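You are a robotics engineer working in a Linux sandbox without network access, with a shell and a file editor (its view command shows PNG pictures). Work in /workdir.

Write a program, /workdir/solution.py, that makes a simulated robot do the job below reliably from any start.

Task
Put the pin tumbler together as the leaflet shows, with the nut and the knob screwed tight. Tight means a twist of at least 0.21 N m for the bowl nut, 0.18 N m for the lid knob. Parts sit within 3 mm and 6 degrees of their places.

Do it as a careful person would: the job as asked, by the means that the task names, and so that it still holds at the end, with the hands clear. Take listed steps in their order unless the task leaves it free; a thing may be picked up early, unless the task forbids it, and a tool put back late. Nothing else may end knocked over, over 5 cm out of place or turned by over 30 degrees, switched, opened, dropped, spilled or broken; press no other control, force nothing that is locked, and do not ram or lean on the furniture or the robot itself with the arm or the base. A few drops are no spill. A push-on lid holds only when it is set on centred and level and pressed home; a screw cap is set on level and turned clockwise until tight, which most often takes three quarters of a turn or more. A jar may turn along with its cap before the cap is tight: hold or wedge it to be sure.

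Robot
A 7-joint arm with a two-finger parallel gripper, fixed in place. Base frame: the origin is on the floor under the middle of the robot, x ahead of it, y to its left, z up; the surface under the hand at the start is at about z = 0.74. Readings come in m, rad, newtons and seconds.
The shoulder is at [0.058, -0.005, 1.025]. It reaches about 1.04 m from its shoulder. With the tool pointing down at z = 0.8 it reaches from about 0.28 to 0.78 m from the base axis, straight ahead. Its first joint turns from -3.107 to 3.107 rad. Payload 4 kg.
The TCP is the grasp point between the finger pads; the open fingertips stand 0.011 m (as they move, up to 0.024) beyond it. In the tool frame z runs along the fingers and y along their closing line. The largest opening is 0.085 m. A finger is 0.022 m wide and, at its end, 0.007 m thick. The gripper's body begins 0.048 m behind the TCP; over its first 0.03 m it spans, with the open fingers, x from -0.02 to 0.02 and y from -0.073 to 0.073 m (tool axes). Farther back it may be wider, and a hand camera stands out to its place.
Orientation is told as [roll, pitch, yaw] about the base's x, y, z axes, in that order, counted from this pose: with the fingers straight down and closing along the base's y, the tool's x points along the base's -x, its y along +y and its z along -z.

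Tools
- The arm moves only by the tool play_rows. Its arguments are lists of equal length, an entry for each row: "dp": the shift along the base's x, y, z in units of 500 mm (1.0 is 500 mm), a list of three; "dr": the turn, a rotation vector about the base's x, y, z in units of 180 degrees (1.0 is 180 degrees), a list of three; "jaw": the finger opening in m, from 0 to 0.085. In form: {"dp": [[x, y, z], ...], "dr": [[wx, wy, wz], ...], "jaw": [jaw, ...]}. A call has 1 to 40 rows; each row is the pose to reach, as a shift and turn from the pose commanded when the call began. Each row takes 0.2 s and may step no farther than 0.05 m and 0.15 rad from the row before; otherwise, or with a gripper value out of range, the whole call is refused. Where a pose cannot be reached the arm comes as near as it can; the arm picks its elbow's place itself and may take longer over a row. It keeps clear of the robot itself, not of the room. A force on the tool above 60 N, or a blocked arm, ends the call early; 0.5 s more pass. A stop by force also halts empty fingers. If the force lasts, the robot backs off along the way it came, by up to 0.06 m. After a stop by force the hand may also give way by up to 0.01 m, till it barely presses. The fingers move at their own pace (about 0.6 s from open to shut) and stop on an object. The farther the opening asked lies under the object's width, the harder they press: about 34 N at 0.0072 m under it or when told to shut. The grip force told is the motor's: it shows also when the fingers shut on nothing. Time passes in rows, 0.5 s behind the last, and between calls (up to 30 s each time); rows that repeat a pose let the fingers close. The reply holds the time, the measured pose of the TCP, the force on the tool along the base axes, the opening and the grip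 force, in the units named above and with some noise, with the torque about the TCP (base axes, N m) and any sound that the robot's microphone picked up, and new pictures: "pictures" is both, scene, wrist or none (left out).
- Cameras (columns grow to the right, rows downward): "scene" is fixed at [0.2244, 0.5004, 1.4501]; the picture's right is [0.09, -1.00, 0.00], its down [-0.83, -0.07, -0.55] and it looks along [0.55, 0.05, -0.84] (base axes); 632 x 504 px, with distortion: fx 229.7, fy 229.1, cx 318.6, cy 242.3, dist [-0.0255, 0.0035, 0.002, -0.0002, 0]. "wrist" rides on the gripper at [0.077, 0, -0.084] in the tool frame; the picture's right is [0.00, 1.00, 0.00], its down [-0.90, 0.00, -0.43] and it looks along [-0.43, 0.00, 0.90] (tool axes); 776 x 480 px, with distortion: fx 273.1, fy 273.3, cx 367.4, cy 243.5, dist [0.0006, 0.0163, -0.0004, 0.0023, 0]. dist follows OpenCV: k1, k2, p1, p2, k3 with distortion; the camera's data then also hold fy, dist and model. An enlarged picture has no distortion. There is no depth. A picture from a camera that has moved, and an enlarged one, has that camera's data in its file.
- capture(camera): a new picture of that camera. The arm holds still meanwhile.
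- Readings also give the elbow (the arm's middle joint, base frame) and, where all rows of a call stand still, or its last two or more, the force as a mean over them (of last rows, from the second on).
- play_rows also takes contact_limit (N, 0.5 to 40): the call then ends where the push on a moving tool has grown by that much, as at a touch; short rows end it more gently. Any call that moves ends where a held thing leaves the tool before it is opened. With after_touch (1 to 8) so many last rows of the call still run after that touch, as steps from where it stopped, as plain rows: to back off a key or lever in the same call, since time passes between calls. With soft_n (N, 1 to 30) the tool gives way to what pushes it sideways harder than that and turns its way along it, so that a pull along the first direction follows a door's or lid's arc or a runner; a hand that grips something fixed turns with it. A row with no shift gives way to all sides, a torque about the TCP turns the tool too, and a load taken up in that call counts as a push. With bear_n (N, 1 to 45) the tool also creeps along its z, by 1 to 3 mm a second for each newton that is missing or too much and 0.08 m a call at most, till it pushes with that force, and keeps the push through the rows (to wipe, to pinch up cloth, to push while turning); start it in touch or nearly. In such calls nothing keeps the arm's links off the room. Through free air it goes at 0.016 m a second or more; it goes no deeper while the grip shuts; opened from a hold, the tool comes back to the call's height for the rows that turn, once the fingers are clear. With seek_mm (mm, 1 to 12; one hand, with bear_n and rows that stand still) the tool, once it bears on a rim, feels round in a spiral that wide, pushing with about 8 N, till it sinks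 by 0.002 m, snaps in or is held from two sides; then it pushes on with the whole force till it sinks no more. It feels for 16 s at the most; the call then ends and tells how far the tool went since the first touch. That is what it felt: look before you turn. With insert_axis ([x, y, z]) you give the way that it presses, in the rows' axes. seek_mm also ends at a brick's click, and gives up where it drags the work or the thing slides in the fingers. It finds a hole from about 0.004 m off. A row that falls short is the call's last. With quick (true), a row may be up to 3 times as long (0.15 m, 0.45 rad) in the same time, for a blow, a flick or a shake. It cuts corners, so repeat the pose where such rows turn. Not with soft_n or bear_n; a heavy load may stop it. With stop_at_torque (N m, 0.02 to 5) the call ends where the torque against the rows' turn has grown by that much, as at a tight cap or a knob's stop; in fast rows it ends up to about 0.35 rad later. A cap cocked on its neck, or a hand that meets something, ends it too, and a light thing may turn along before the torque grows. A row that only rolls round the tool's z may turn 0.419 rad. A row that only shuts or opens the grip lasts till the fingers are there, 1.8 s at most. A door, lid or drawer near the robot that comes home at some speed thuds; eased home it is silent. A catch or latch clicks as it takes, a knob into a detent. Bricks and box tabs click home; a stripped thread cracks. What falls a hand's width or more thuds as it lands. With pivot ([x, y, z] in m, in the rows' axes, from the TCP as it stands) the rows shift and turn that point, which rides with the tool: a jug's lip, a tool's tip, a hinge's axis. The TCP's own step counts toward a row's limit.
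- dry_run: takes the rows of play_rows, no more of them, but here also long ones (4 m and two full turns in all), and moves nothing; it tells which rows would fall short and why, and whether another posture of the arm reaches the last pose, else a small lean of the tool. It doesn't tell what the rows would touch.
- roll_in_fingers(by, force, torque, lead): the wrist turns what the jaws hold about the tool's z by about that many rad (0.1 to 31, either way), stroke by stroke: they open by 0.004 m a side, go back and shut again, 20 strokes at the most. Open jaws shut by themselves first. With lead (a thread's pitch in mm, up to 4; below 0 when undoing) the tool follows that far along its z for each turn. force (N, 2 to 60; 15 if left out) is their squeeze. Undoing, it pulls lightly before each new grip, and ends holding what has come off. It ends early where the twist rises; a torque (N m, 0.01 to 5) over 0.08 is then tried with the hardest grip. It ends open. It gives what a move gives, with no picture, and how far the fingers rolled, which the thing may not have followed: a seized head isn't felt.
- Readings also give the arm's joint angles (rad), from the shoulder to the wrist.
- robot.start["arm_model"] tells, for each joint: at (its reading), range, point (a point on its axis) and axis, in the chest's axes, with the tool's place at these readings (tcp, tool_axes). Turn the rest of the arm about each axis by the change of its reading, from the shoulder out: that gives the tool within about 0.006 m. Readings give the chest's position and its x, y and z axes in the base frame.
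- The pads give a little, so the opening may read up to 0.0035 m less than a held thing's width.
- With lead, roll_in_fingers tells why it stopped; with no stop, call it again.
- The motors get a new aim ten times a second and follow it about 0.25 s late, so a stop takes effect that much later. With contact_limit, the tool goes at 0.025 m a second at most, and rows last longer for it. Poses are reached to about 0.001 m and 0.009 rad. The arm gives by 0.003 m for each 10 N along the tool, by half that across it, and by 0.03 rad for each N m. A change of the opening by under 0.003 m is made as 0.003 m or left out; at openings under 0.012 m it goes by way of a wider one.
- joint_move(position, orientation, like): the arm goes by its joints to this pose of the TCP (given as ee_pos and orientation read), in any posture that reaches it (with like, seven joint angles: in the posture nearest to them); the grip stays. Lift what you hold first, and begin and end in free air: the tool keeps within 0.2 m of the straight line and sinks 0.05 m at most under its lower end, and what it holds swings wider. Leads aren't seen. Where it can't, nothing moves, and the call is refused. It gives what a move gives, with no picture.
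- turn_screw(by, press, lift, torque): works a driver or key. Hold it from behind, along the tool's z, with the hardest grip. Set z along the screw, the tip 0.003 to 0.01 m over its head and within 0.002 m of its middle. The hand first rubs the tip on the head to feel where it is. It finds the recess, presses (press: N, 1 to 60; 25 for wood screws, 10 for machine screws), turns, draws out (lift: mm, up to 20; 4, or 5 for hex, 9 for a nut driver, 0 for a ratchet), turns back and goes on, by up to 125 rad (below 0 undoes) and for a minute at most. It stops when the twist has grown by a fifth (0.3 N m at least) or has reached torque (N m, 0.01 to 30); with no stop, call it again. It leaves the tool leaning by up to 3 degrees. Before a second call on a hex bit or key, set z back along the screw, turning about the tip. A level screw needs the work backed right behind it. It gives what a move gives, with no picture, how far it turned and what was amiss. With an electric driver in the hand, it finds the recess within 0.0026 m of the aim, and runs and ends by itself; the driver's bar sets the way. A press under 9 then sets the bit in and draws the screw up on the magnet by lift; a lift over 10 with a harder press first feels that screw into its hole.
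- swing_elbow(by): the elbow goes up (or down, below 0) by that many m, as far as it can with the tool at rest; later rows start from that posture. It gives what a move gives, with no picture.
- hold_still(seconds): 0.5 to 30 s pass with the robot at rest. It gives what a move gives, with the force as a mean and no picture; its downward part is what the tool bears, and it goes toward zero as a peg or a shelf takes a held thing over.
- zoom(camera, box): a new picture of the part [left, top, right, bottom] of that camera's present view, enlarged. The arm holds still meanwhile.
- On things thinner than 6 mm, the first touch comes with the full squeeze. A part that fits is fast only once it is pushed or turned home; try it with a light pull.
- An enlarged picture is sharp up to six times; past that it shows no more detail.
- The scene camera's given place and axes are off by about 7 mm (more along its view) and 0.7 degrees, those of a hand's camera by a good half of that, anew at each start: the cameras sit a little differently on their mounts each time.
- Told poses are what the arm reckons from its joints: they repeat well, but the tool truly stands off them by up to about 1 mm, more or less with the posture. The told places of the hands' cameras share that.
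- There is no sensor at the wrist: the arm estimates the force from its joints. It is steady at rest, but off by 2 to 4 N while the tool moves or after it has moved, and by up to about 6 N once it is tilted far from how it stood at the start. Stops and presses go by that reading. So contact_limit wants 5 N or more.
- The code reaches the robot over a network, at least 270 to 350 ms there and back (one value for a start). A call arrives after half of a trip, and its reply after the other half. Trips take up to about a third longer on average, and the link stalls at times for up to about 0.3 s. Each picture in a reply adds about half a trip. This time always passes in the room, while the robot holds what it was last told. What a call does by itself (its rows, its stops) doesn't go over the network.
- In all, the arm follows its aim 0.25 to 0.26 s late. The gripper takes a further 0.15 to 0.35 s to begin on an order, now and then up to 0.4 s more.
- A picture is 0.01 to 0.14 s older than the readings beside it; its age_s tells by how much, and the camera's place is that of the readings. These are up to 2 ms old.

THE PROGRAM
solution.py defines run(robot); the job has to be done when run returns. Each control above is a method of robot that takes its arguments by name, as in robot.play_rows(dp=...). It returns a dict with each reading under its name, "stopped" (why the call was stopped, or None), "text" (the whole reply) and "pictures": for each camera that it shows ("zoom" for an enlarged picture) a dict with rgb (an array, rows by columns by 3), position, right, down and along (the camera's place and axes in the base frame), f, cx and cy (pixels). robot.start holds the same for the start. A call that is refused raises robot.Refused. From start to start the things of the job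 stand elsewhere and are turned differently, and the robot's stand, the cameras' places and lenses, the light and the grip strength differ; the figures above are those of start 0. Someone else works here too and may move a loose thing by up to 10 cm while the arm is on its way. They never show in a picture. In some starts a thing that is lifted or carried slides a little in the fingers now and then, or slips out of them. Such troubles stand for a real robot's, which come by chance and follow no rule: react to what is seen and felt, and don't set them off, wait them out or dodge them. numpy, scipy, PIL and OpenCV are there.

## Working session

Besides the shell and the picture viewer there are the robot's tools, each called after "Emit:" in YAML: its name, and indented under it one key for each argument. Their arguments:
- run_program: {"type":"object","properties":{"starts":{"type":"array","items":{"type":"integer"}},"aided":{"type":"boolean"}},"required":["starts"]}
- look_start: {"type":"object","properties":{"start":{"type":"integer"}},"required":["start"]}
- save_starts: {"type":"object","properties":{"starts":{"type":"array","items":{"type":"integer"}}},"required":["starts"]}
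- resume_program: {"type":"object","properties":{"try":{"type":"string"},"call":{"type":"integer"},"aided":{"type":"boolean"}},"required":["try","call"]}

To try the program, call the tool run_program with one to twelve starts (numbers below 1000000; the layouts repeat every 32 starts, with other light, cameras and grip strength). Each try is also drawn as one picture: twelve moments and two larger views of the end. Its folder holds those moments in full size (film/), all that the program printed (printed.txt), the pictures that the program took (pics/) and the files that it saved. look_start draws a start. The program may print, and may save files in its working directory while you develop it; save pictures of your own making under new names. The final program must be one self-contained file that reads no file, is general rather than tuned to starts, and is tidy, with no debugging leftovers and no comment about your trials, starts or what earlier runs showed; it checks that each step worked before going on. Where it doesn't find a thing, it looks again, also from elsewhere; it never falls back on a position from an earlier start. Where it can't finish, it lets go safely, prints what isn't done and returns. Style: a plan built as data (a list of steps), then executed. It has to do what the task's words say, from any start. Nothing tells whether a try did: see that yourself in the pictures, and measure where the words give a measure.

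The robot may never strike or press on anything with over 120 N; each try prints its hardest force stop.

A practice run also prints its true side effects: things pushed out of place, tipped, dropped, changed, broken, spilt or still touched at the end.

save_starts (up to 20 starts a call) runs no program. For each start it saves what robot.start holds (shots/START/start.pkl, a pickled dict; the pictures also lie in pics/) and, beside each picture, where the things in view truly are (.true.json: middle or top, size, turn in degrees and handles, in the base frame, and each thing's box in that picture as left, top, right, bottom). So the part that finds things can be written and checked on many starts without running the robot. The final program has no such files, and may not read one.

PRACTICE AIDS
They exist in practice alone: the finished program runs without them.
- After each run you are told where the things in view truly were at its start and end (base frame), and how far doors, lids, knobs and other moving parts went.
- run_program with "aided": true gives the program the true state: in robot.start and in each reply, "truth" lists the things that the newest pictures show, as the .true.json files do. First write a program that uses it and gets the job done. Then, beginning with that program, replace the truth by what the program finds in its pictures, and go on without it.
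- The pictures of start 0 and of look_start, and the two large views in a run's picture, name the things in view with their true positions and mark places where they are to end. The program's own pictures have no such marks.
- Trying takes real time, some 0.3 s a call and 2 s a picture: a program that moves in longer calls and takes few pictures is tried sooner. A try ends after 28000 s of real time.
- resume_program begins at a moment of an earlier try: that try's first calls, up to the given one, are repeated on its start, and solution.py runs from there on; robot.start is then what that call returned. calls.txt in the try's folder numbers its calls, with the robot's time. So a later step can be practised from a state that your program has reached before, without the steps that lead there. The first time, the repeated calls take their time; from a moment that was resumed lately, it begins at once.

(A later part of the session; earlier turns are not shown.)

Emit:
run_program:
  starts: [0,4,6,7,8,9,10,13]
  aided: true

```text
start 0: the program ran to its end; ended at 277 s after 114 calls; force stops 0; side effects: none; picture: runs/019_start0/film.png
truly, at the start (base frame, m): coil spring middle [0.471, 0.234, 0.767], turned -43.0 degrees; coil spring middle [0.5, 0.207, 0.767], turned -43.0 degrees; coil spring middle [0.529, 0.179, 0.767], turned -43.0 degrees; coil spring middle [0.559, 0.152, 0.767], turned -43.0 degrees; motor deck middle [0.26, 0.455, 0.815], turned -10.0 degrees; tumbler bowl middle [0.424, 0.661, 0.782], turned -6.0 degrees; thick washer middle [0.592, 0.122, 0.756], turned -43.0 degrees; tumbler lid middle [0.705, 0.235, 0.751], turned -47.0 degrees; bowl nut middle [0.64, 0.077, 0.753], turned -43.0 degrees; lid knob middle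 [0.757, 0.022, 0.75], turned 5.0 degrees; spring board middle [0.562, 0.149, 0.749], turned -43.0 degrees; tumbler base middle [0.544, 0.375, 0.771], turned -45.0 degrees
truly, at the end (base frame, m): coil spring middle [0.406, 0.496, 0.749], turned 114.0 degrees; coil spring middle [0.5, 0.206, 0.767], turned -43.0 degrees; coil spring middle [0.529, 0.179, 0.767], turned -43.0 degrees; coil spring middle [0.559, 0.152, 0.767], turned -43.0 degrees; motor deck middle [0.26, 0.455, 0.815], turned -10.0 degrees; tumbler bowl middle [0.424, 0.661, 0.782], turned -6.0 degrees; thick washer middle [0.592, 0.122, 0.756], turned -43.0 degrees; tumbler lid middle [0.705, 0.235, 0.751], turned -47.0 degrees; bowl nut middle [0.639, 0.077, 0.753], turned -43.0 degrees; lid knob middle [0.757, 0.022, 0.75], turned 5.0 degrees; spring board middle [0.562, 0.149, 0.749], turned -43.0 degrees; tumbler base middle [0.544, 0.375, 0.771], turned -45.0 degrees
put spring 1: the spring has slipped out of the fingers
put spring 1: the fingers do not get round the spring
put spring 1: the fingers do not get round the spring
put spring 1: the fingers do not get round the spring
put spring 1: the fingers do not get round the spring
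put spring 1: the spring lay on its side and has been set down anew
put spring 1: the spring lay on its side and has been set down anew
Not done: put spring 1, put spring 2, put spring 3, put spring 4

start 4: the program ran to its end; ended at 453 s after 168 calls; force stops 0; side effects: none; picture: runs/019_start4/film.png
truly, at the start (base frame, m): coil spring middle [0.516, 0.124, 0.767], turned -38.0 degrees; coil spring middle [0.548, 0.099, 0.767], turned -38.0 degrees; coil spring middle [0.58, 0.075, 0.767], turned -38.0 degrees; coil spring middle [0.611, 0.05, 0.767], turned -38.0 degrees; motor deck middle [0.312, 0.406, 0.815], turned -132.0 degrees; tumbler bowl middle [0.374, 0.675, 0.782], turned 2.0 degrees; thick washer middle [0.647, 0.023, 0.756], turned -38.0 degrees; tumbler lid middle [0.717, 0.179, 0.751], turned -53.0 degrees; bowl nut middle [0.698, -0.017, 0.753], turned -38.0 degrees; lid knob middle [0.849, 0.084, 0.75], turned -178.0 degrees; spring board middle [0.615, 0.047, 0.749], turned -38.0 degrees
truly, at the end (base frame, m): coil spring middle [0.573, 0.227, 0.759], turned -16.0 degrees; coil spring middle [0.548, 0.099, 0.767], turned -38.0 degrees; coil spring middle [0.58, 0.075, 0.767], turned -38.0 degrees; coil spring middle [0.611, 0.05, 0.767], turned -38.0 degrees; motor deck middle [0.312, 0.406, 0.815], turned -132.0 degrees; tumbler bowl middle [0.374, 0.675, 0.782], turned 2.0 degrees; thick washer middle [0.647, 0.023, 0.756], turned -38.0 degrees; tumbler lid middle [0.717, 0.179, 0.751], turned -53.0 degrees; bowl nut middle [0.698, -0.017, 0.753], turned -38.0 degrees; lid knob middle [0.849, 0.084, 0.75], turned -178.0 degrees; spring board middle [0.615, 0.047, 0.749], turned -38.0 degrees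; tumbler base middle [0.544, 0.375, 0.771], turned -45.0 degrees
put spring 1: the spring has slipped out of the fingers
put spring 1: the spring lay on its side and has been set down anew
put spring 1: the spring has slipped out of the fingers
put spring 1: the spring lay on its side and has been set down anew
put spring 1: the spring lay on its side and has been set down anew
put spring 1: the spring lay on its side and has been set down anew
put spring 1: the spring has slipped out of the fingers
Not done: put spring 1, put spring 2, put spring 3, put spring 4

start 6: the program ran to its end; ended at 320 s after 140 calls; force stops 0; side effects: none; picture: runs/019_start6/film.png
truly, at the start (base frame, m): coil spring middle [0.527, 0.202, 0.767], turned -46.0 degrees; coil spring middle [0.555, 0.174, 0.767], turned -46.0 degrees; coil spring middle [0.583, 0.145, 0.767], turned -46.0 degrees; coil spring middle [0.611, 0.117, 0.767], turned -46.0 degrees; motor deck middle [0.26, 0.462, 0.815], turned -115.0 degrees; tumbler bowl middle [0.388, 0.626, 0.782], turned -42.0 degrees; thick washer middle [0.643, 0.084, 0.756], turned -46.0 degrees; tumbler lid middle [0.734, 0.32, 0.751], turned 138.0 degrees; bowl nut middle [0.688, 0.038, 0.753], turned -46.0 degrees; lid knob middle [0.876, 0.18, 0.75], turned 107.0 degrees; tumbler base middle [0.544, 0.446, 0.771], turned -45.0 degrees
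truly, at the end (base frame, m): coil spring middle [0.53, 0.297, 0.749], turned -39.0 degrees; coil spring middle [0.555, 0.174, 0.767], turned -46.0 degrees; coil spring middle [0.583, 0.145, 0.767], turned -46.0 degrees; coil spring middle [0.611, 0.117, 0.767], turned -46.0 degrees; motor deck middle [0.26, 0.462, 0.815], turned -115.0 degrees; tumbler bowl middle [0.388, 0.626, 0.782], turned -42.0 degrees; thick washer middle [0.643, 0.084, 0.756], turned -46.0 degrees; tumbler lid middle [0.734, 0.32, 0.751], turned 138.0 degrees; bowl nut middle [0.688, 0.038, 0.753], turned -46.0 degrees; lid knob middle [0.876, 0.18, 0.75], turned 107.0 degrees; spring board middle [0.615, 0.113, 0.749], turned -46.0 degrees
put spring 1: the spring has slipped out of the fingers
put spring 1: the spring lay on its side and has been set down anew
put spring 1: the spring lay on its side and has been set down anew
put spring 1: the spring lay on its side and has been set down anew
put spring 1: the spring lay on its side and has been set down anew
put spring 1: the spring lay on its side and has been set down anew
put spring 1: the spring lay on its side and has been set down anew
Not done: put spring 1, put spring 2, put spring 3, put spring 4

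start 7: the program ran to its end; ended at 274 s after 158 calls; force stops 0; side effects: none; picture: runs/019_start7/film.png
truly, at the start (base frame, m): coil spring middle [0.545, 0.131, 0.767], turned -51.0 degrees; coil spring middle [0.57, 0.1, 0.767], turned -51.0 degrees; coil spring middle [0.595, 0.069, 0.767], turned -51.0 degrees; coil spring middle [0.621, 0.038, 0.767], turned -51.0 degrees; motor deck middle [0.315, 0.401, 0.815], turned -135.0 degrees; tumbler bowl middle [0.443, 0.555, 0.782], turned -45.0 degrees; thick washer middle [0.649, 0.003, 0.756], turned -51.0 degrees; tumbler lid middle [0.789, 0.188, 0.751], turned -162.0 degrees; bowl nut middle [0.69, -0.047, 0.753], turned -51.0 degrees; lid knob middle [0.917, 0.056, 0.75], turned 162.0 degrees; tumbler base middle [0.58, 0.339, 0.771], turned -45.0 degrees
truly, at the end (base frame, m): coil spring middle [0.64, 0.339, 0.809], turned -96.0 degrees; coil spring middle [0.58, 0.398, 0.809], turned -48.0 degrees; coil spring middle [0.521, 0.339, 0.809], turned -34.0 degrees; coil spring middle [0.58, 0.28, 0.809], turned -67.0 degrees; motor deck middle [0.315, 0.401, 0.815], turned -135.0 degrees; tumbler bowl middle [0.443, 0.555, 0.782], turned -45.0 degrees; thick washer middle [0.649, 0.003, 0.756], turned -51.0 degrees; tumbler lid middle [0.789, 0.188, 0.751], turned -162.0 degrees; bowl nut middle [0.69, -0.047, 0.753], turned -51.0 degrees; lid knob middle [0.917, 0.056, 0.75], turned 162.0 degrees; spring board middle [0.624, 0.034, 0.749], turned -51.0 degrees; tumbler base middle [0.58, 0.339, 0.771], turned -45.0 degrees
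put spring 1: the spring has slipped out of the fingers
put spring 2: the spring has slipped out of the fingers
put spring 3: the spring has slipped out of the fingers
put spring 4: the spring has slipped out of the fingers
The pin tumbler is put together.

start 8: the program ran to its end; ended at 319 s after 170 calls; force stops 0; side effects: none; picture: runs/019_start8/film.png
truly, at the start (base frame, m): coil spring middle [0.496, 0.258, 0.767], turned -41.0 degrees; coil spring middle [0.525, 0.231, 0.767], turned -41.0 degrees; coil spring middle [0.555, 0.205, 0.767], turned -41.0 degrees; coil spring middle [0.585, 0.178, 0.767], turned -41.0 degrees; motor deck middle [0.283, 0.46, 0.815], turned -134.0 degrees; tumbler bowl middle [0.436, 0.635, 0.782], turned 39.0 degrees; thick washer middle [0.619, 0.149, 0.756], turned -41.0 degrees; tumbler lid middle [0.777, 0.292, 0.751], turned -57.0 degrees; bowl nut middle [0.668, 0.105, 0.753], turned -41.0 degrees; lid knob middle [0.871, 0.102, 0.75], turned -152.0 degrees
truly, at the end (base frame, m): coil spring middle [0.639, 0.411, 0.809], turned -76.0 degrees; coil spring middle [0.58, 0.47, 0.809], turned 45.0 degrees; coil spring middle [0.521, 0.411, 0.809], turned -10.0 degrees; coil spring middle [0.58, 0.352, 0.809], turned -9.0 degrees; motor deck middle [0.283, 0.46, 0.815], turned -134.0 degrees; tumbler bowl middle [0.436, 0.635, 0.782], turned 39.0 degrees; thick washer middle [0.619, 0.149, 0.756], turned -41.0 degrees; tumbler lid middle [0.777, 0.292, 0.751], turned -57.0 degrees; bowl nut middle [0.668, 0.105, 0.753], turned -41.0 degrees; lid knob middle [0.871, 0.102, 0.75], turned -152.0 degrees; spring board middle [0.589, 0.175, 0.749], turned -41.0 degrees; tumbler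 base middle [0.58, 0.41, 0.771], turned -45.0 degrees
put spring 1: the spring has slipped out of the fingers
put spring 2: the spring has slipped out of the fingers
put spring 3: the spring has slipped out of the fingers
put spring 3: the spring has slipped out of the fingers
put spring 4: the spring has slipped out of the fingers
The pin tumbler is put together.

start 9: the program ran to its end; ended at 288 s after 153 calls; force stops 0; side effects: none; picture: runs/019_start9/film.png
truly, at the start (base frame, m): coil spring middle [0.533, 0.175, 0.767], turned -43.0 degrees; coil spring middle [0.562, 0.148, 0.767], turned -43.0 degrees; coil spring middle [0.591, 0.121, 0.767], turned -43.0 degrees; coil spring middle [0.62, 0.093, 0.767], turned -43.0 degrees; motor deck middle [0.334, 0.429, 0.815], turned 131.0 degrees; tumbler bowl middle [0.39, 0.67, 0.782], turned -119.0 degrees; thick washer middle [0.653, 0.063, 0.756], turned -43.0 degrees; tumbler lid middle [0.824, 0.282, 0.751], turned -101.0 degrees; bowl nut middle [0.7, 0.018, 0.753], turned -43.0 degrees; lid knob middle [0.803, 0.016, 0.75], turned -159.0 degrees; tumbler base middle [0.58, 0.41, 0.771], turned -45.0 degrees; spring board middle [0.624, 0.09, 0.749], turned -43.0 degrees
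truly, at the end (base frame, m): coil spring middle [0.64, 0.41, 0.809], turned 36.0 degrees; coil spring middle [0.58, 0.47, 0.809], turned 27.0 degrees; coil spring middle [0.521, 0.41, 0.809], turned 45.0 degrees; coil spring middle [0.58, 0.351, 0.809], turned 29.0 degrees; motor deck middle [0.334, 0.429, 0.815], turned 131.0 degrees; tumbler bowl middle [0.39, 0.67, 0.782], turned -119.0 degrees; thick washer middle [0.653, 0.063, 0.756], turned -43.0 degrees; tumbler lid middle [0.824, 0.282, 0.751], turned -101.0 degrees; bowl nut middle [0.7, 0.018, 0.753], turned -43.0 degrees; lid knob middle [0.803, 0.016, 0.75], turned -159.0 degrees; spring board middle [0.624, 0.09, 0.749], turned -43.0 degrees; tumbler base middle [0.58, 0.41, 0.771], turned -45.0 degrees
put spring 1: the spring has slipped out of the fingers
put spring 2: the spring has slipped out of the fingers
put spring 3: the spring has slipped out of the fingers
put spring 4: the spring has slipped out of the fingers
The pin tumbler is put together.

start 10: the program ran to its end; ended at 357 s after 142 calls; force stops 0; side effects: none; picture: runs/019_start10/film.png
truly, at the start (base frame, m): coil spring middle [0.476, 0.166, 0.767], turned -43.0 degrees; coil spring middle [0.505, 0.139, 0.767], turned -43.0 degrees; coil spring middle [0.535, 0.112, 0.767], turned -43.0 degrees; coil spring middle [0.564, 0.085, 0.767], turned -43.0 degrees; motor deck middle [0.219, 0.401, 0.815], turned -11.0 degrees; tumbler bowl middle [0.327, 0.59, 0.782], turned -47.0 degrees; thick washer middle [0.597, 0.054, 0.756], turned -43.0 degrees; tumbler lid middle [0.693, 0.205, 0.751], turned -53.0 degrees; bowl nut middle [0.645, 0.01, 0.753], turned -43.0 degrees; lid knob middle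 [0.807, 0.025, 0.75], turned 37.0 degrees; spring board middle [0.568, 0.081, 0.749], turned -43.0 degrees
truly, at the end (base frame, m): coil spring middle [0.353, 0.443, 0.749], turned 23.0 degrees; coil spring middle [0.505, 0.139, 0.767], turned -43.0 degrees; coil spring middle [0.535, 0.112, 0.767], turned -43.0 degrees; coil spring middle [0.564, 0.085, 0.767], turned -43.0 degrees; motor deck middle [0.219, 0.401, 0.815], turned -11.0 degrees; tumbler bowl middle [0.327, 0.59, 0.782], turned -47.0 degrees; thick washer middle [0.597, 0.054, 0.756], turned -43.0 degrees; tumbler lid middle [0.693, 0.205, 0.751], turned -53.0 degrees; bowl nut middle [0.645, 0.01, 0.753], turned -43.0 degrees; lid knob middle [0.807, 0.025, 0.75], turned 37.0 degrees; spring board middle [0.568, 0.081, 0.749], turned -43.0 degrees; tumbler base middle [0.509, 0.34, 0.771], turned -45.0 degrees
put spring 1: the spring has slipped out of the fingers
put spring 1: the spring lay on its side and has been set down anew
put spring 1: the spring lay on its side and has been set down anew
put spring 1: the spring lay on its side and has been set down anew
put spring 1: the spring lay on its side and has been set down anew
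put spring 1: the spring lay on its side and has been set down anew
put spring 1: the spring lay on its side and has been set down anew
Not done: put spring 1, put spring 2, put spring 3, put spring 4

start 13: the program ran to its end; ended at 380 s after 170 calls; force stops 0; side effects: none; picture: runs/019_start13/film.png
truly, at the start (base frame, m): coil spring middle [0.534, 0.204, 0.767], turned -44.0 degrees; coil spring middle [0.563, 0.176, 0.767], turned -44.0 degrees; coil spring middle [0.592, 0.149, 0.767], turned -44.0 degrees; coil spring middle [0.621, 0.121, 0.767], turned -44.0 degrees; motor deck middle [0.327, 0.496, 0.815], turned 179.0 degrees; tumbler bowl middle [0.524, 0.796, 0.782], turned 64.0 degrees; thick washer middle [0.653, 0.09, 0.756], turned -44.0 degrees; tumbler lid middle [0.749, 0.263, 0.751], turned -11.0 degrees; bowl nut middle [0.7, 0.045, 0.753], turned -44.0 degrees; lid knob middle [0.824, 0.082, 0.75], turned -52.0 degrees; spring board middle [0.624, 0.118, 0.749], turned -44.0 degrees; tumbler base middle [0.58, 0.41, 0.771], turned -45.0 degrees
truly, at the end (base frame, m): coil spring middle [0.64, 0.41, 0.809], turned 28.0 degrees; coil spring middle [0.477, 0.572, 0.75], turned -29.0 degrees; coil spring middle [0.592, 0.148, 0.767], turned -44.0 degrees; coil spring middle [0.621, 0.121, 0.767], turned -44.0 degrees; motor deck middle [0.327, 0.496, 0.815], turned 179.0 degrees; tumbler bowl middle [0.524, 0.796, 0.782], turned 64.0 degrees; thick washer middle [0.653, 0.09, 0.756], turned -44.0 degrees; tumbler lid middle [0.749, 0.263, 0.751], turned -11.0 degrees; bowl nut middle [0.7, 0.045, 0.753], turned -44.0 degrees; lid knob middle [0.824, 0.082, 0.75], turned -52.0 degrees; spring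 board middle [0.624, 0.117, 0.749], turned -44.0 degrees; tumbler base middle [0.58, 0.41, 0.771], turned -45.0 degrees
put spring 1: the spring has slipped out of the fingers
put spring 2: the spring has slipped out of the fingers
put spring 2: the spring has slipped out of the fingers
put spring 2: the spring lay on its side and has been set down anew
put spring 2: the spring lay on its side and has been set down anew
put spring 2: the spring lay on its side and has been set down anew
put spring 2: the spring lay on its side and has been set down anew
put spring 2: the spring lay on its side and has been set down anew
Not done: put spring 2, put spring 3, put spring 4
```

```bash
cd /workdir; awk '/STEP put spring 1/{f=1} f' runs/019_start6/log.txt | head -60 | cut -c1-230
```

```text
  67.1 STEP put spring 1
  72.0    arm [527.4 203.1 831.2] lean 0 tw -1.2 F [0.1, -0.2, 0.2] Tz -0.06 op 35.5 q [-0.2  0.1  0.9 -1.3] miss [ 0.2 -0.2  0. ] 0.2 
  73.0    arm [527.5 202.9 821.4] lean 0 tw -1.2 F [-0.2, 0.3, -0.5] Tz 0.13 op 35.5 q [-0.2  0.2  0.8 -1.3] miss [ 0.3 -0.4 -0.4] 0.2 
  73.0  measure #15 spring q 0.82 [526.7 202.7 748. ] yaw -46 tilt 0.0 off [-0.5 -0.6  0. ] TRUE [527 202] foot 748 yaw -46 tilt 0
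  76.3    arm [526.4 203.1 780.4] lean 0 tw -1.2 F [-0.8, -1.0, 0.4] Tz 0.10 op 35.5 q [-0.2  0.2  0.7 -1.3] miss [-0.3  0.4 -0.4] 0.2 
  78.0    arm [526.6 203.1 780.5] lean 0 tw -1.2 F [-0.5, -1.0, 0.6] Tz 0.04 op 18.9 q [-0.2  0.2  0.7 -1.3] miss [-0.   0.3 -0.2] 0.2 
  78.0  measure #16 spring q 0.84 [526.8 202.7 748. ] yaw -46 tilt 0.0 off [0. 0. 0.] TRUE [527 202] foot 748 yaw -46 tilt 0
  80.5    arm [526.5 202.5 856. ] lean 0 tw -1.2 F [-0.4, -0.2, -0.9] Tz 0.02 op 18.9 q [-0.2  0.1  0.9 -1.3] miss [-0.1 -0.4  0.5] 0.3 
  80.5 DROP at row 1 of 18
  82.3    arm [536.8 261.2 855.8] lean 0 tw -0.9 F [-0.7, -1.2, -1.0] Tz -0.01 op 34.8 q [-0.3  0.2  1.  -1. ] miss [ -66.2 -184.4    0.3] 62.1 
  82.3 TROUBLE the spring has slipped out of the fingers
  85.9    arm [ 519.2  423.4 1031.1] lean 25 tw 0.0 F [-0.7, 0.5, -1.4] Tz -0.23 op 85.1 q [-0.6  0.5  0.9 -0.3] miss [-0.3 -0.1  0.7] 0.3 
  85.9  measure #17 base q 1.00 [543.6 446.  740. ] yaw -0 tilt 0.0 off [-0.4  0.   0. ] TRUE [544 446] foot 740 yaw -45 tilt 0
  85.9  SEARCH #19 spring at [526.8 202.7 740. ]
  90.1    arm [ 488.1   84.4 1029.7] lean 25 tw 0.0 F [-1.1, 2.1, 1.0] Tz -0.19 op 85.1 q [-0.5  0.   0.7 -0. ] miss [ 0.1 -0.3 -0.8] 0.3 
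  92.9    arm [ 413.5  255.8 1030.1] lean 25 tw -0.0 F [-0.4, 1.9, 0.0] Tz -0.21 op 85.1 q [-0.7  0.1  0.7 -0.1] miss [-0.5  0.7 -0.4] 0.2 
  92.9  SIGHT spring q 0.27 [539.1 249.  749.5] yaw 75 tilt 90.0 mid [544.  267.4 749.5] TRUE [545 269] foot 739 yaw -23 tilt 90
  92.9  TURNOVER grip [545.4 273.2 765.8] yaw 0 tilt 180.0 crowd 0.00 strain 0.8 goal [540.7 309.5 749.5] yaw -28 tilt 90.0 crowd 0.00 strain 0.3
 103.9    arm [545.4 272.7 847.7] lean 0 tw 0.8 F [0.0, -1.0, -0.4] Tz -0.02 op 35.2 q [-0.6  0.5  1.1  0.4] miss [-0.  -0.5 -0.5] 0.3 
 105.3    arm [544.8 273.3 806.3] lean 0 tw 0.8 F [-0.2, -0.8, 1.3] Tz -0.05 op 35.2 q [-0.6  0.6  1.   0.4] miss [-0.6  0.1 -0.5] 0.3 
 108.0    arm [546.  273.3 766. ] lean 0 tw 0.8 F [-0.7, -0.9, -0.2] Tz 0.03 op 35.2 q [-0.6  0.6  0.9  0.4] miss [0.6 0.1 0.2] 0.2 
 109.7    arm [546.1 273.4 765.9] lean 0 tw 0.8 F [-0.8, -0.9, 0.0] Tz -0.06 op 18.9 q [-0.6  0.6  0.9  0.4] miss [0.5 0.2 0. ] 0.2 
 111.6    arm [545.7 272.8 849.4] lean 0 tw 0.8 F [0.0, -0.3, -1.1] Tz -0.08 op 18.9 q [-0.6  0.5  1.1  0.4] miss [-0.  -0.5  0.6] 0.1 
 113.9    arm [532.1 299.8 849.2] lean 0 tw 0.3 F [0.6, -1.7, -0.5] Tz -0.02 op 18.9 q [-0.5  0.5  1.1 -0. ] miss [-0.1  0.1  0.4] 0.3 
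 115.5    arm [532.  300.1 780.2] lean 0 tw 0.3 F [-1.3, 0.1, -1.1] Tz 0.05 op 18.9 q [-0.5  0.5  0.9 -0.1] miss [-0.2  0.4 -0.6] 0.3 
 117.6    arm [531.8 300.2 765.7] lean 0 tw 0.3 F [-1.2, 0.1, 0.3] Tz 0.02 op 18.9 q [-0.5  0.5  0.9 -0.1] miss [-0.3  0.4 12.4] 0.2 stopped in row 6: the force on the tool changed by as much as was asked; the commanded pose now l
 119.3    arm [532.  300.1 765.8] lean 0 tw 0.3 F [-0.8, 0.0, 0.0] Tz 0.05 op 35.5 q [-0.5  0.5  0.9 -0.1] miss [ 0.2 -0.1  0.1] 0.1 
 120.9    arm [532.3 299.9 806.9] lean 0 tw 0.3 F [-0.3, -1.0, -0.8] Tz 0.04 op 35.5 q [-0.5  0.5  1.  -0. ] miss [ 0.4 -0.3  0.2] 0.1 
 120.9 TROUBLE the spring lay on its side and has been set down anew
 122.6    arm [532.5 299.9 848.3] lean 0 tw 0.3 F [0.4, -1.0, -0.5] Tz -0.04 op 35.5 q [-0.5  0.4  1.1 -0. ] miss [ 0.5 -0.2  0.1] 0.1 
 125.0    arm [ 518.1  423.8 1030.7] lean 25 tw -0.0 F [-1.3, 1.9, -0.6] Tz -0.29 op 85.1 q [-0.6  0.4  0.9 -0.3] miss [-0.9  0.3  0.2] 0.3 
 125.0  measure #20 base q 1.00 [543.7 446.3 740. ] yaw -0 tilt 0.0 off [0.1 0.3 0. ] TRUE [544 446] foot 740 yaw -45 tilt 0
 125.0  SEARCH #22 spring at [540.3 310.  749.4]
 128.4    arm [ 521.7  185.7 1030.2] lean 26 tw 0.0 F [-1.0, 2.1, 1.2] Tz -0.19 op 85.1 q [-0.5  0.2  0.7 -0.2] miss [ 0.2 -0.8 -0.3] 0.6 
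 131.2    arm [ 420.1  344.4 1030.1] lean 25 tw -0.0 F [-0.4, 0.8, -0.7] Tz -0.17 op 85.1 q [-0.7  0.3  0.7 -0.3] miss [ 0.2  0.5 -0.4] 0.3 
 131.2  SIGHT spring q 0.32 [515.4 281.6 749.5] yaw 50 tilt 90.0 mid [527.7 296.1 749.5] TRUE [529 297] foot 738 yaw -41 tilt 90
 131.2  TURNOVER grip [531.5 300.7 765.8] yaw 0 tilt 180.0 crowd 0.00 strain 0.3 goal [540.3 309.8 749.5] yaw 0 tilt 90.0 crowd 0.00 strain 0.3
 143.6    arm [532.3 300.9 848. ] lean 0 tw 0.3 F [0.1, 0.4, -0.7] Tz 0.01 op 35.5 q [-0.5  0.4  1.1  0. ] miss [ 0.8  0.2 -0.2] 0.2 
 145.0    arm [531.4 301.1 806.5] lean 0 tw 0.3 F [0.2, -0.2, 0.1] Tz -0.02 op 35.5 q [-0.5  0.5  1.  -0. ] miss [-0.1  0.4 -0.3] 0.2 
 147.6    arm [531.3 300.5 765.6] lean 0 tw 0.3 F [-0.4, -0.1, -0.3] Tz 0.06 op 35.5 q [-0.5  0.5  0.9 -0.1] miss [-0.2 -0.2 -0.2] 0.2 
 149.3    arm [531.4 300.4 765.8] lean 0 tw 0.3 F [-0.1, -0.3, -0.6] Tz 0.03 op 18.5 q [-0.5  0.5  0.9 -0.1] miss [-0.1 -0.3  0. ] 0.2 
 151.2    arm [531.4 301.  849.1] lean 0 tw 0.3 F [0.0, -0.2, -0.5] Tz -0.09 op 18.5 q [-0.5  0.4  1.1  0. ] miss [-0.   0.4  0.3] 0.1 
 152.3    arm [531.8 299.4 848.8] lean 0 tw 0.3 F [-0.3, 0.2, 0.4] Tz 0.01 op 18.5 q [-0.5  0.4  1.1  0. ] miss [-0.2 -0.4 -0. ] 0.5 
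 154.0    arm [532.  299.8 780.9] lean 0 tw 0.3 F [-0.3, -1.2, 0.7] Tz -0.01 op 18.5 q [-0.5  0.5  0.9 -0. ] miss [-0.  -0.   0.1] 0.3 
 156.3    arm [532.1 299.8 765.8] lean 0 tw 0.3 F [-0.5, 0.0, 0.6] Tz 0.03 op 18.5 q [-0.5  0.5  0.9 -0. ] miss [ 0.1 -0.  13. ] 0.1 stopped in row 7: the force on the tool changed by as much as was asked; the commanded pose now l
 158.1    arm [532.1 299.8 765.9] lean 0 tw 0.3 F [-0.2, 0.2, -0.1] Tz 0.04 op 35.5 q [-0.5  0.5  0.9 -0. ] miss [0.  0.  0.1] 0.0 
 159.8    arm [532.  299.1 806.6] lean 0 tw 0.3 F [-0.5, -0.7, -1.3] Tz 0.03 op 35.5 q [-0.5  0.5  1.  -0. ] miss [-0.1 -0.7 -0.2] 0.0 
 159.8 TROUBLE the spring lay on its side and has been set down anew
 161.4    arm [532.3 300.  848.2] lean 0 tw 0.3 F [0.4, -0.5, -1.0] Tz -0.05 op 35.5 q [-0.5  0.4  1.1  0. ] miss [ 0.2  0.4 -0. ] 0.1 
 163.9    arm [ 519.9  423.6 1030.8] lean 25 tw 0.0 F [-2.1, 2.0, -0.3] Tz -0.38 op 84.7 q [-0.5  0.4  0.9 -0.3] miss [ 0.8 -0.2  0.3] 0.2 
 163.9  measure #23 base q 1.00 [543.4 446.3 740. ] yaw -0 tilt 0.0 off [-0.3  0.   0. ] TRUE [544 446] foot 740 yaw -45 tilt 0
 163.9  SEARCH #25 spring at [540.4 309.8 749.5]
 167.3    arm [ 521.3  186.2 1030.6] lean 25 tw -0.0 F [-0.6, 1.7, 0.2] Tz -0.29 op 84.7 q [-0.5  0.2  0.7 -0.1] miss [-0.3 -0.1  0.1] 0.4 
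 170.1    arm [ 420.1  344.  1030.4] lean 25 tw -0.0 F [-0.6, 1.2, 0.0] Tz -0.16 op 84.7 q [-0.6  0.3  0.7 -0.2] miss [ 0.1  0.2 -0.1] 0.3 
 170.1  SIGHT spring q 0.40 [516.8 280.  749.5] yaw 50 tilt 90.0 mid [528.9 294.6 749.5] TRUE [530 296] foot 738 yaw -40 tilt 90
 170.1  TURNOVER grip [532.7 299.3 765.8] yaw 0 tilt 180.0 crowd 0.00 strain 0.3 goal [540.2 310.  749.5] yaw 0 tilt 90.0 crowd 0.00 strain 0.3
 182.7    arm [532.4 299.4 847.4] lean 0 tw 0.3 F [-0.5, -1.0, 0.2] Tz 0.04 op 35.2 q [-0.5  0.4  1.1  0. ] miss [-0.3  0.1 -0.8] 0.3 
 184.1    arm [532.4 299.2 807. ] lean 0 tw 0.3 F [-1.8, -0.7, 0.4] Tz 0.07 op 34.8 q [-0.5  0.4  1.   0. ] miss [-0.3 -0.1  0.2] 0.3 
 186.8    arm [532.6 299.4 765.9] lean 0 tw 0.3 F [0.2, 0.0, 0.5] Tz -0.01 op 34.8 q [-0.5  0.5  0.9 -0. ] miss [-0.1  0.1  0.1] 0.3 
 188.6    arm [532.5 299.5 765.9] lean 0 tw 0.3 F [-0.1, -0.1, -0.1] Tz 0.05 op 18.5 q [-0.5  0.5  0.9 -0. ] miss [-0.2  0.2  0.1] 0.3 
```

```bash
cd /workdir; for s in 0 4 10 13; do echo == $s; grep -E 'SIGHT|TURNOVER|TROUBLE|DROP' runs/019_start$s/log.txt | cut -c1-200; done
```

```text
== 0
  75.3 DROP at row 3 of 15
  77.5 TROUBLE the spring has slipped out of the fingers
  86.9  SIGHT spring q 0.40 [458.7 292.1 749.5] yaw 11 tilt 90.0 mid [477.3 295.7 749.5] TRUE [473 297] foot 738 yaw 100 tilt 90
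  86.9  TURNOVER grip [483.3 296.7 765.8] yaw 0 tilt 180.0 crowd 1.00 strain 0.4 goal [425.6 507.  749.5] yaw 23 tilt 90.0 crowd 0.00 strain 0.4
 103.4 TROUBLE the fingers do not get round the spring
 113.6  SIGHT spring q 0.43 [460.8 292.4 749.5] yaw 14 tilt 90.0 mid [479.2 297.1 749.5] TRUE [473 297] foot 738 yaw 100 tilt 90
 113.6  TURNOVER grip [485.  298.5 765.8] yaw 0 tilt 180.0 crowd 1.00 strain 0.4 goal [426.9 504.8 749.5] yaw 11 tilt 90.0 crowd 0.00 strain 0.5
 129.8 TROUBLE the fingers do not get round the spring
 140.0  SIGHT spring q 0.46 [454.7 292.7 749.5] yaw 11 tilt 90.0 mid [473.3 296.4 749.5] TRUE [473 297] foot 738 yaw 100 tilt 90
 140.0  TURNOVER grip [479.2 297.5 765.8] yaw 0 tilt 180.0 crowd 1.00 strain 0.4 goal [425.6 507.2 749.5] yaw 23 tilt 90.0 crowd 0.00 strain 0.4
 156.3 TROUBLE the fingers do not get round the spring
 166.4  SIGHT spring q 0.35 [460.1 293.  749.5] yaw 14 tilt 90.0 mid [478.5 297.7 749.5] TRUE [473 297] foot 738 yaw 100 tilt 90
 166.4  TURNOVER grip [484.4 299.1 765.8] yaw 0 tilt 180.0 crowd 1.00 strain 0.4 goal [426.9 504.7 749.5] yaw 11 tilt 90.0 crowd 0.00 strain 0.5
 182.2 TROUBLE the fingers do not get round the spring
 192.6  SIGHT spring q 0.45 [454.7 291.5 749.5] yaw 14 tilt 90.0 mid [473.1 296.2 749.5] TRUE [473 297] foot 738 yaw 100 tilt 90
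 192.6  TURNOVER grip [478.9 297.6 765.8] yaw 0 tilt 180.0 crowd 1.00 strain 0.4 goal [426.9 504.7 749.5] yaw 11 tilt 90.0 crowd 0.00 strain 0.5
 230.8 TROUBLE the spring lay on its side and has been set down anew
 240.2  SIGHT spring q 0.00 [398.8 490.1 749.5] yaw 25 tilt 90.0 mid [416.  498.2 749.5] TRUE [413 497] foot 738 yaw 115 tilt 90
 240.2  TURNOVER grip [421.5 500.7 765.8] yaw 0 tilt 180.0 crowd 0.00 strain 0.5 goal [427.1 504.6 749.5] yaw 0 tilt 90.0 crowd 0.00 strain 0.5
 271.9 TROUBLE the spring lay on its side and has been set down anew
== 4
  77.0 DROP at row 0 of 15
  78.8 TROUBLE the spring has slipped out of the fingers
  89.4  SIGHT spring q 0.37 [556.9 134.5 749.5] yaw 79 tilt 90.0 mid [560.5 153.2 749.5] TRUE [560 150] foot 738 yaw 169 tilt 103
  89.4  TURNOVER grip [563.6 172.5 767. ] yaw 81 tilt 135.0 crowd 0.10 strain 2.1 goal [587.8 239.  749.5] yaw 138 tilt 90.0 crowd 0.00 strain 0.3
 129.0 TROUBLE the spring lay on its side and has been set down anew
 186.9  SIGHT spring q 0.33 [560.5 217.3 749.5] yaw 40 tilt 90.0 mid [575.1 229.4 749.5] TRUE [576 230] foot 738 yaw -51 tilt 90
 186.9  TURNOVER grip [571.6 226.4 767. ] yaw -140 tilt 135.0 crowd 0.00 strain 0.3 goal [590.3 234.8 749.5] yaw -16 tilt 90.0 crowd 0.00 strain 0.0
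 209.7 TROUBLE the spring has slipped out of the fingers
 221.3  SIGHT spring q 0.18 [557.1 227.1 749.5] yaw 29 tilt 90.0 mid [573.8 236.2 749.5] TRUE [577 238] foot 738 yaw -65 tilt 90
 221.3  TURNOVER grip [556.6 226.7 767. ] yaw -151 tilt 135.0 crowd 0.00 strain 0.1 goal [587.4 239.4 749.5] yaw 11 tilt 90.0 crowd 0.00 strain 0.3
 251.6 TROUBLE the spring lay on its side and has been set down anew
 306.4  SIGHT spring q 0.26 [561.6 216.6 749.5] yaw 40 tilt 90.0 mid [576.3 228.7 749.5] TRUE [577 229] foot 738 yaw -52 tilt 90
 306.4  TURNOVER grip [572.7 225.7 767. ] yaw -140 tilt 135.0 crowd 0.00 strain 0.3 goal [590.3 234.8 749.5] yaw -16 tilt 90.0 crowd 0.00 strain 0.0
 334.7 TROUBLE the spring lay on its side and has been set down anew
 389.5  SIGHT spring q 0.29 [555.9 218.8 749.5] yaw 22 tilt 90.0 mid [573.5 225.9 749.5] TRUE [573 227] foot 738 yaw -67 tilt 90
 389.5  TURNOVER grip [583.3 229.7 768.5] yaw -158 tilt 150.0 crowd 0.09 strain 1.2 goal [572.9 227.2 740. ] yaw 57 tilt 0.0 crowd 0.02 strain 1.0
 424.2 TROUBLE the spring lay on its side and has been set down anew
 435.9  SIGHT spring q 1.00 [572.5 227.5 740. ] yaw 0 tilt 0.0 mid [572.5 227.5 759. ] TRUE [572 227] foot 740 yaw -28 tilt 180
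 449.5 TROUBLE the spring has slipped out of the fingers
== 10
  79.9 DROP at row 0 of 15
  81.5 TROUBLE the spring has slipped out of the fingers
  91.7  SIGHT spring q 0.35 [592.2 171.7 749.5] yaw 93 tilt 90.0 mid [591.  190.7 749.5] TRUE [599 191] foot 736 yaw -177 tilt 90
  91.7  TURNOVER grip [590.5 196.6 765.8] yaw 0 tilt 180.0 crowd 1.00 strain 1.3 goal [367.6 431.7 749.5] yaw -131 tilt 90.0 crowd 0.00 strain 1.6
 128.3 TROUBLE the spring lay on its side and has been set down anew
 139.8  SIGHT spring q 0.33 [368.1 426.8 749.5] yaw 143 tilt 90.0 mid [352.9 438.2 749.5] TRUE [350 441] foot 736 yaw 54 tilt 90
 139.8  TURNOVER grip [351.1 439.4 768.1] yaw -35 tilt 165.0 crowd 0.00 strain 1.6 goal [343.2 459.7 749.5] yaw -28 tilt 90.0 crowd 0.00 strain 1.1
 173.9 TROUBLE the spring lay on its side and has been set down anew
 185.4  SIGHT spring q 0.19 [358.5 429.9 749.5] yaw 118 tilt 90.0 mid [349.5 446.7 749.5] TRUE [351 446] foot 736 yaw 27 tilt 90
 185.4  TURNOVER grip [348.5 448.5 768.1] yaw -60 tilt 165.0 crowd 0.00 strain 1.1 goal [342.6 459.4 749.5] yaw 0 tilt 90.0 crowd 0.00 strain 1.1
 218.3 TROUBLE the spring lay on its side and has been set down anew
 230.0  SIGHT spring q 0.26 [361.7 426.8 749.5] yaw 121 tilt 90.0 mid [351.7 443.  749.5] TRUE [353 441] foot 736 yaw 29 tilt 90
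 230.0  TURNOVER grip [350.6 444.8 768.1] yaw -57 tilt 165.0 crowd 0.00 strain 1.2 goal [346.4 461.  749.5] yaw -16 tilt 90.0 crowd 0.01 strain 0.9
 263.2 TROUBLE the spring lay on its side and has been set down anew
 274.7  SIGHT spring q 0.48 [358.7 424.8 749.5] yaw 108 tilt 90.0 mid [352.9 442.9 749.5] TRUE [353 442] foot 736 yaw 18 tilt 90
 274.7  TURNOVER grip [352.2 444.9 768.1] yaw -71 tilt 165.0 crowd 0.00 strain 0.9 goal [345.7 460.8 749.5] yaw 0 tilt 90.0 crowd 0.00 strain 0.9
 306.2 TROUBLE the spring lay on its side and has been set down anew
 317.6  SIGHT spring q 0.31 [359.4 424.1 749.5] yaw 111 tilt 90.0 mid [352.5 441.8 749.5] TRUE [353 442] foot 736 yaw 19 tilt 90
 317.6  TURNOVER grip [351.7 443.7 768.1] yaw -67 tilt 165.0 crowd 0.00 strain 1.0 goal [344.7 460.3 749.5] yaw 0 tilt 90.0 crowd 0.00 strain 1.0
 349.5 TROUBLE the spring lay on its side and has been set down anew
== 13
  77.7 DROP at row 3 of 5
  80.2 TROUBLE the spring has slipped out of the fingers
  91.1  SIGHT spring q 1.00 [534.1 203.1 748. ] yaw 0 tilt 0.0 mid [534.1 203.1 767. ] TRUE [533 203] foot 748 yaw -40 tilt 0
 136.3 DROP at row 0 of 18
 137.9 TROUBLE the spring has slipped out of the fingers
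 148.8  SIGHT spring q 0.32 [559.6 193.2 757.5] yaw 104 tilt 90.0 mid [555.1 211.6 757.5] TRUE [554 210] foot 744 yaw 15 tilt 90
 148.8  TURNOVER grip [553.4 217.4 773.8] yaw 0 tilt 180.0 crowd 1.00 strain 1.4 goal [488.4 583.4 749.5] yaw -51 tilt 90.0 crowd 0.00 strain 0.0
 170.4 TROUBLE the spring has slipped out of the fingers
 181.3  SIGHT spring q 0.52 [648.3 230.1 749.5] yaw 115 tilt 90.0 mid [640.4 247.4 749.5] TRUE [642 246] foot 737 yaw -155 tilt 90
 181.3  TURNOVER grip [643.  242.  765.8] yaw 0 tilt 180.0 crowd 1.00 strain 1.5 goal [489.5 582.6 749.5] yaw 115 tilt 90.0 crowd 0.00 strain 0.0
 217.4 TROUBLE the spring lay on its side and has been set down anew
 228.4  SIGHT spring q 0.43 [469.3 551.  749.5] yaw 61 tilt 90.0 mid [478.6 567.6 749.5] TRUE [479 569] foot 738 yaw -39 tilt 90
 228.4  TURNOVER grip [481.5 572.8 765.8] yaw 0 tilt 180.0 crowd 0.00 strain 0.1 goal [486.8 584.5 749.5] yaw 0 tilt 90.0 crowd 0.00 strain 0.1
 255.7 TROUBLE the spring lay on its side and has been set down anew
 266.6  SIGHT spring q 0.37 [467.8 549.8 749.5] yaw 61 tilt 90.0 mid [476.9 566.5 749.5] TRUE [478 570] foot 738 yaw -29 tilt 90
 266.6  TURNOVER grip [479.8 571.8 765.8] yaw 0 tilt 180.0 crowd 0.00 strain 0.1 goal [486.6 584.6 749.5] yaw 0 tilt 90.0 crowd 0.00 strain 0.1
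 294.5 TROUBLE the spring lay on its side and has been set down anew
 305.3  SIGHT spring q 0.39 [470.6 552.9 749.5] yaw 61 tilt 90.0 mid [479.8 569.6 749.5] TRUE [480 571] foot 738 yaw -29 tilt 90
 305.3  TURNOVER grip [482.6 574.8 765.8] yaw 0 tilt 180.0 crowd 0.00 strain 0.1 goal [486.6 584.6 749.5] yaw 0 tilt 90.0 crowd 0.00 strain 0.1
 333.4 TROUBLE the spring lay on its side and has been set down anew
 344.1  SIGHT spring q 0.31 [467.6 548.7 749.5] yaw 61 tilt 90.0 mid [476.7 565.4 749.5] TRUE [479 569] foot 738 yaw -29 tilt 90
 344.1  TURNOVER grip [479.5 570.6 765.8] yaw 0 tilt 180.0 crowd 0.00 strain 0.1 goal [486.6 584.6 749.5] yaw 0 tilt 90.0 crowd 0.00 strain 0.1
 373.1 TROUBLE the spring lay on its side and has been set down anew
```

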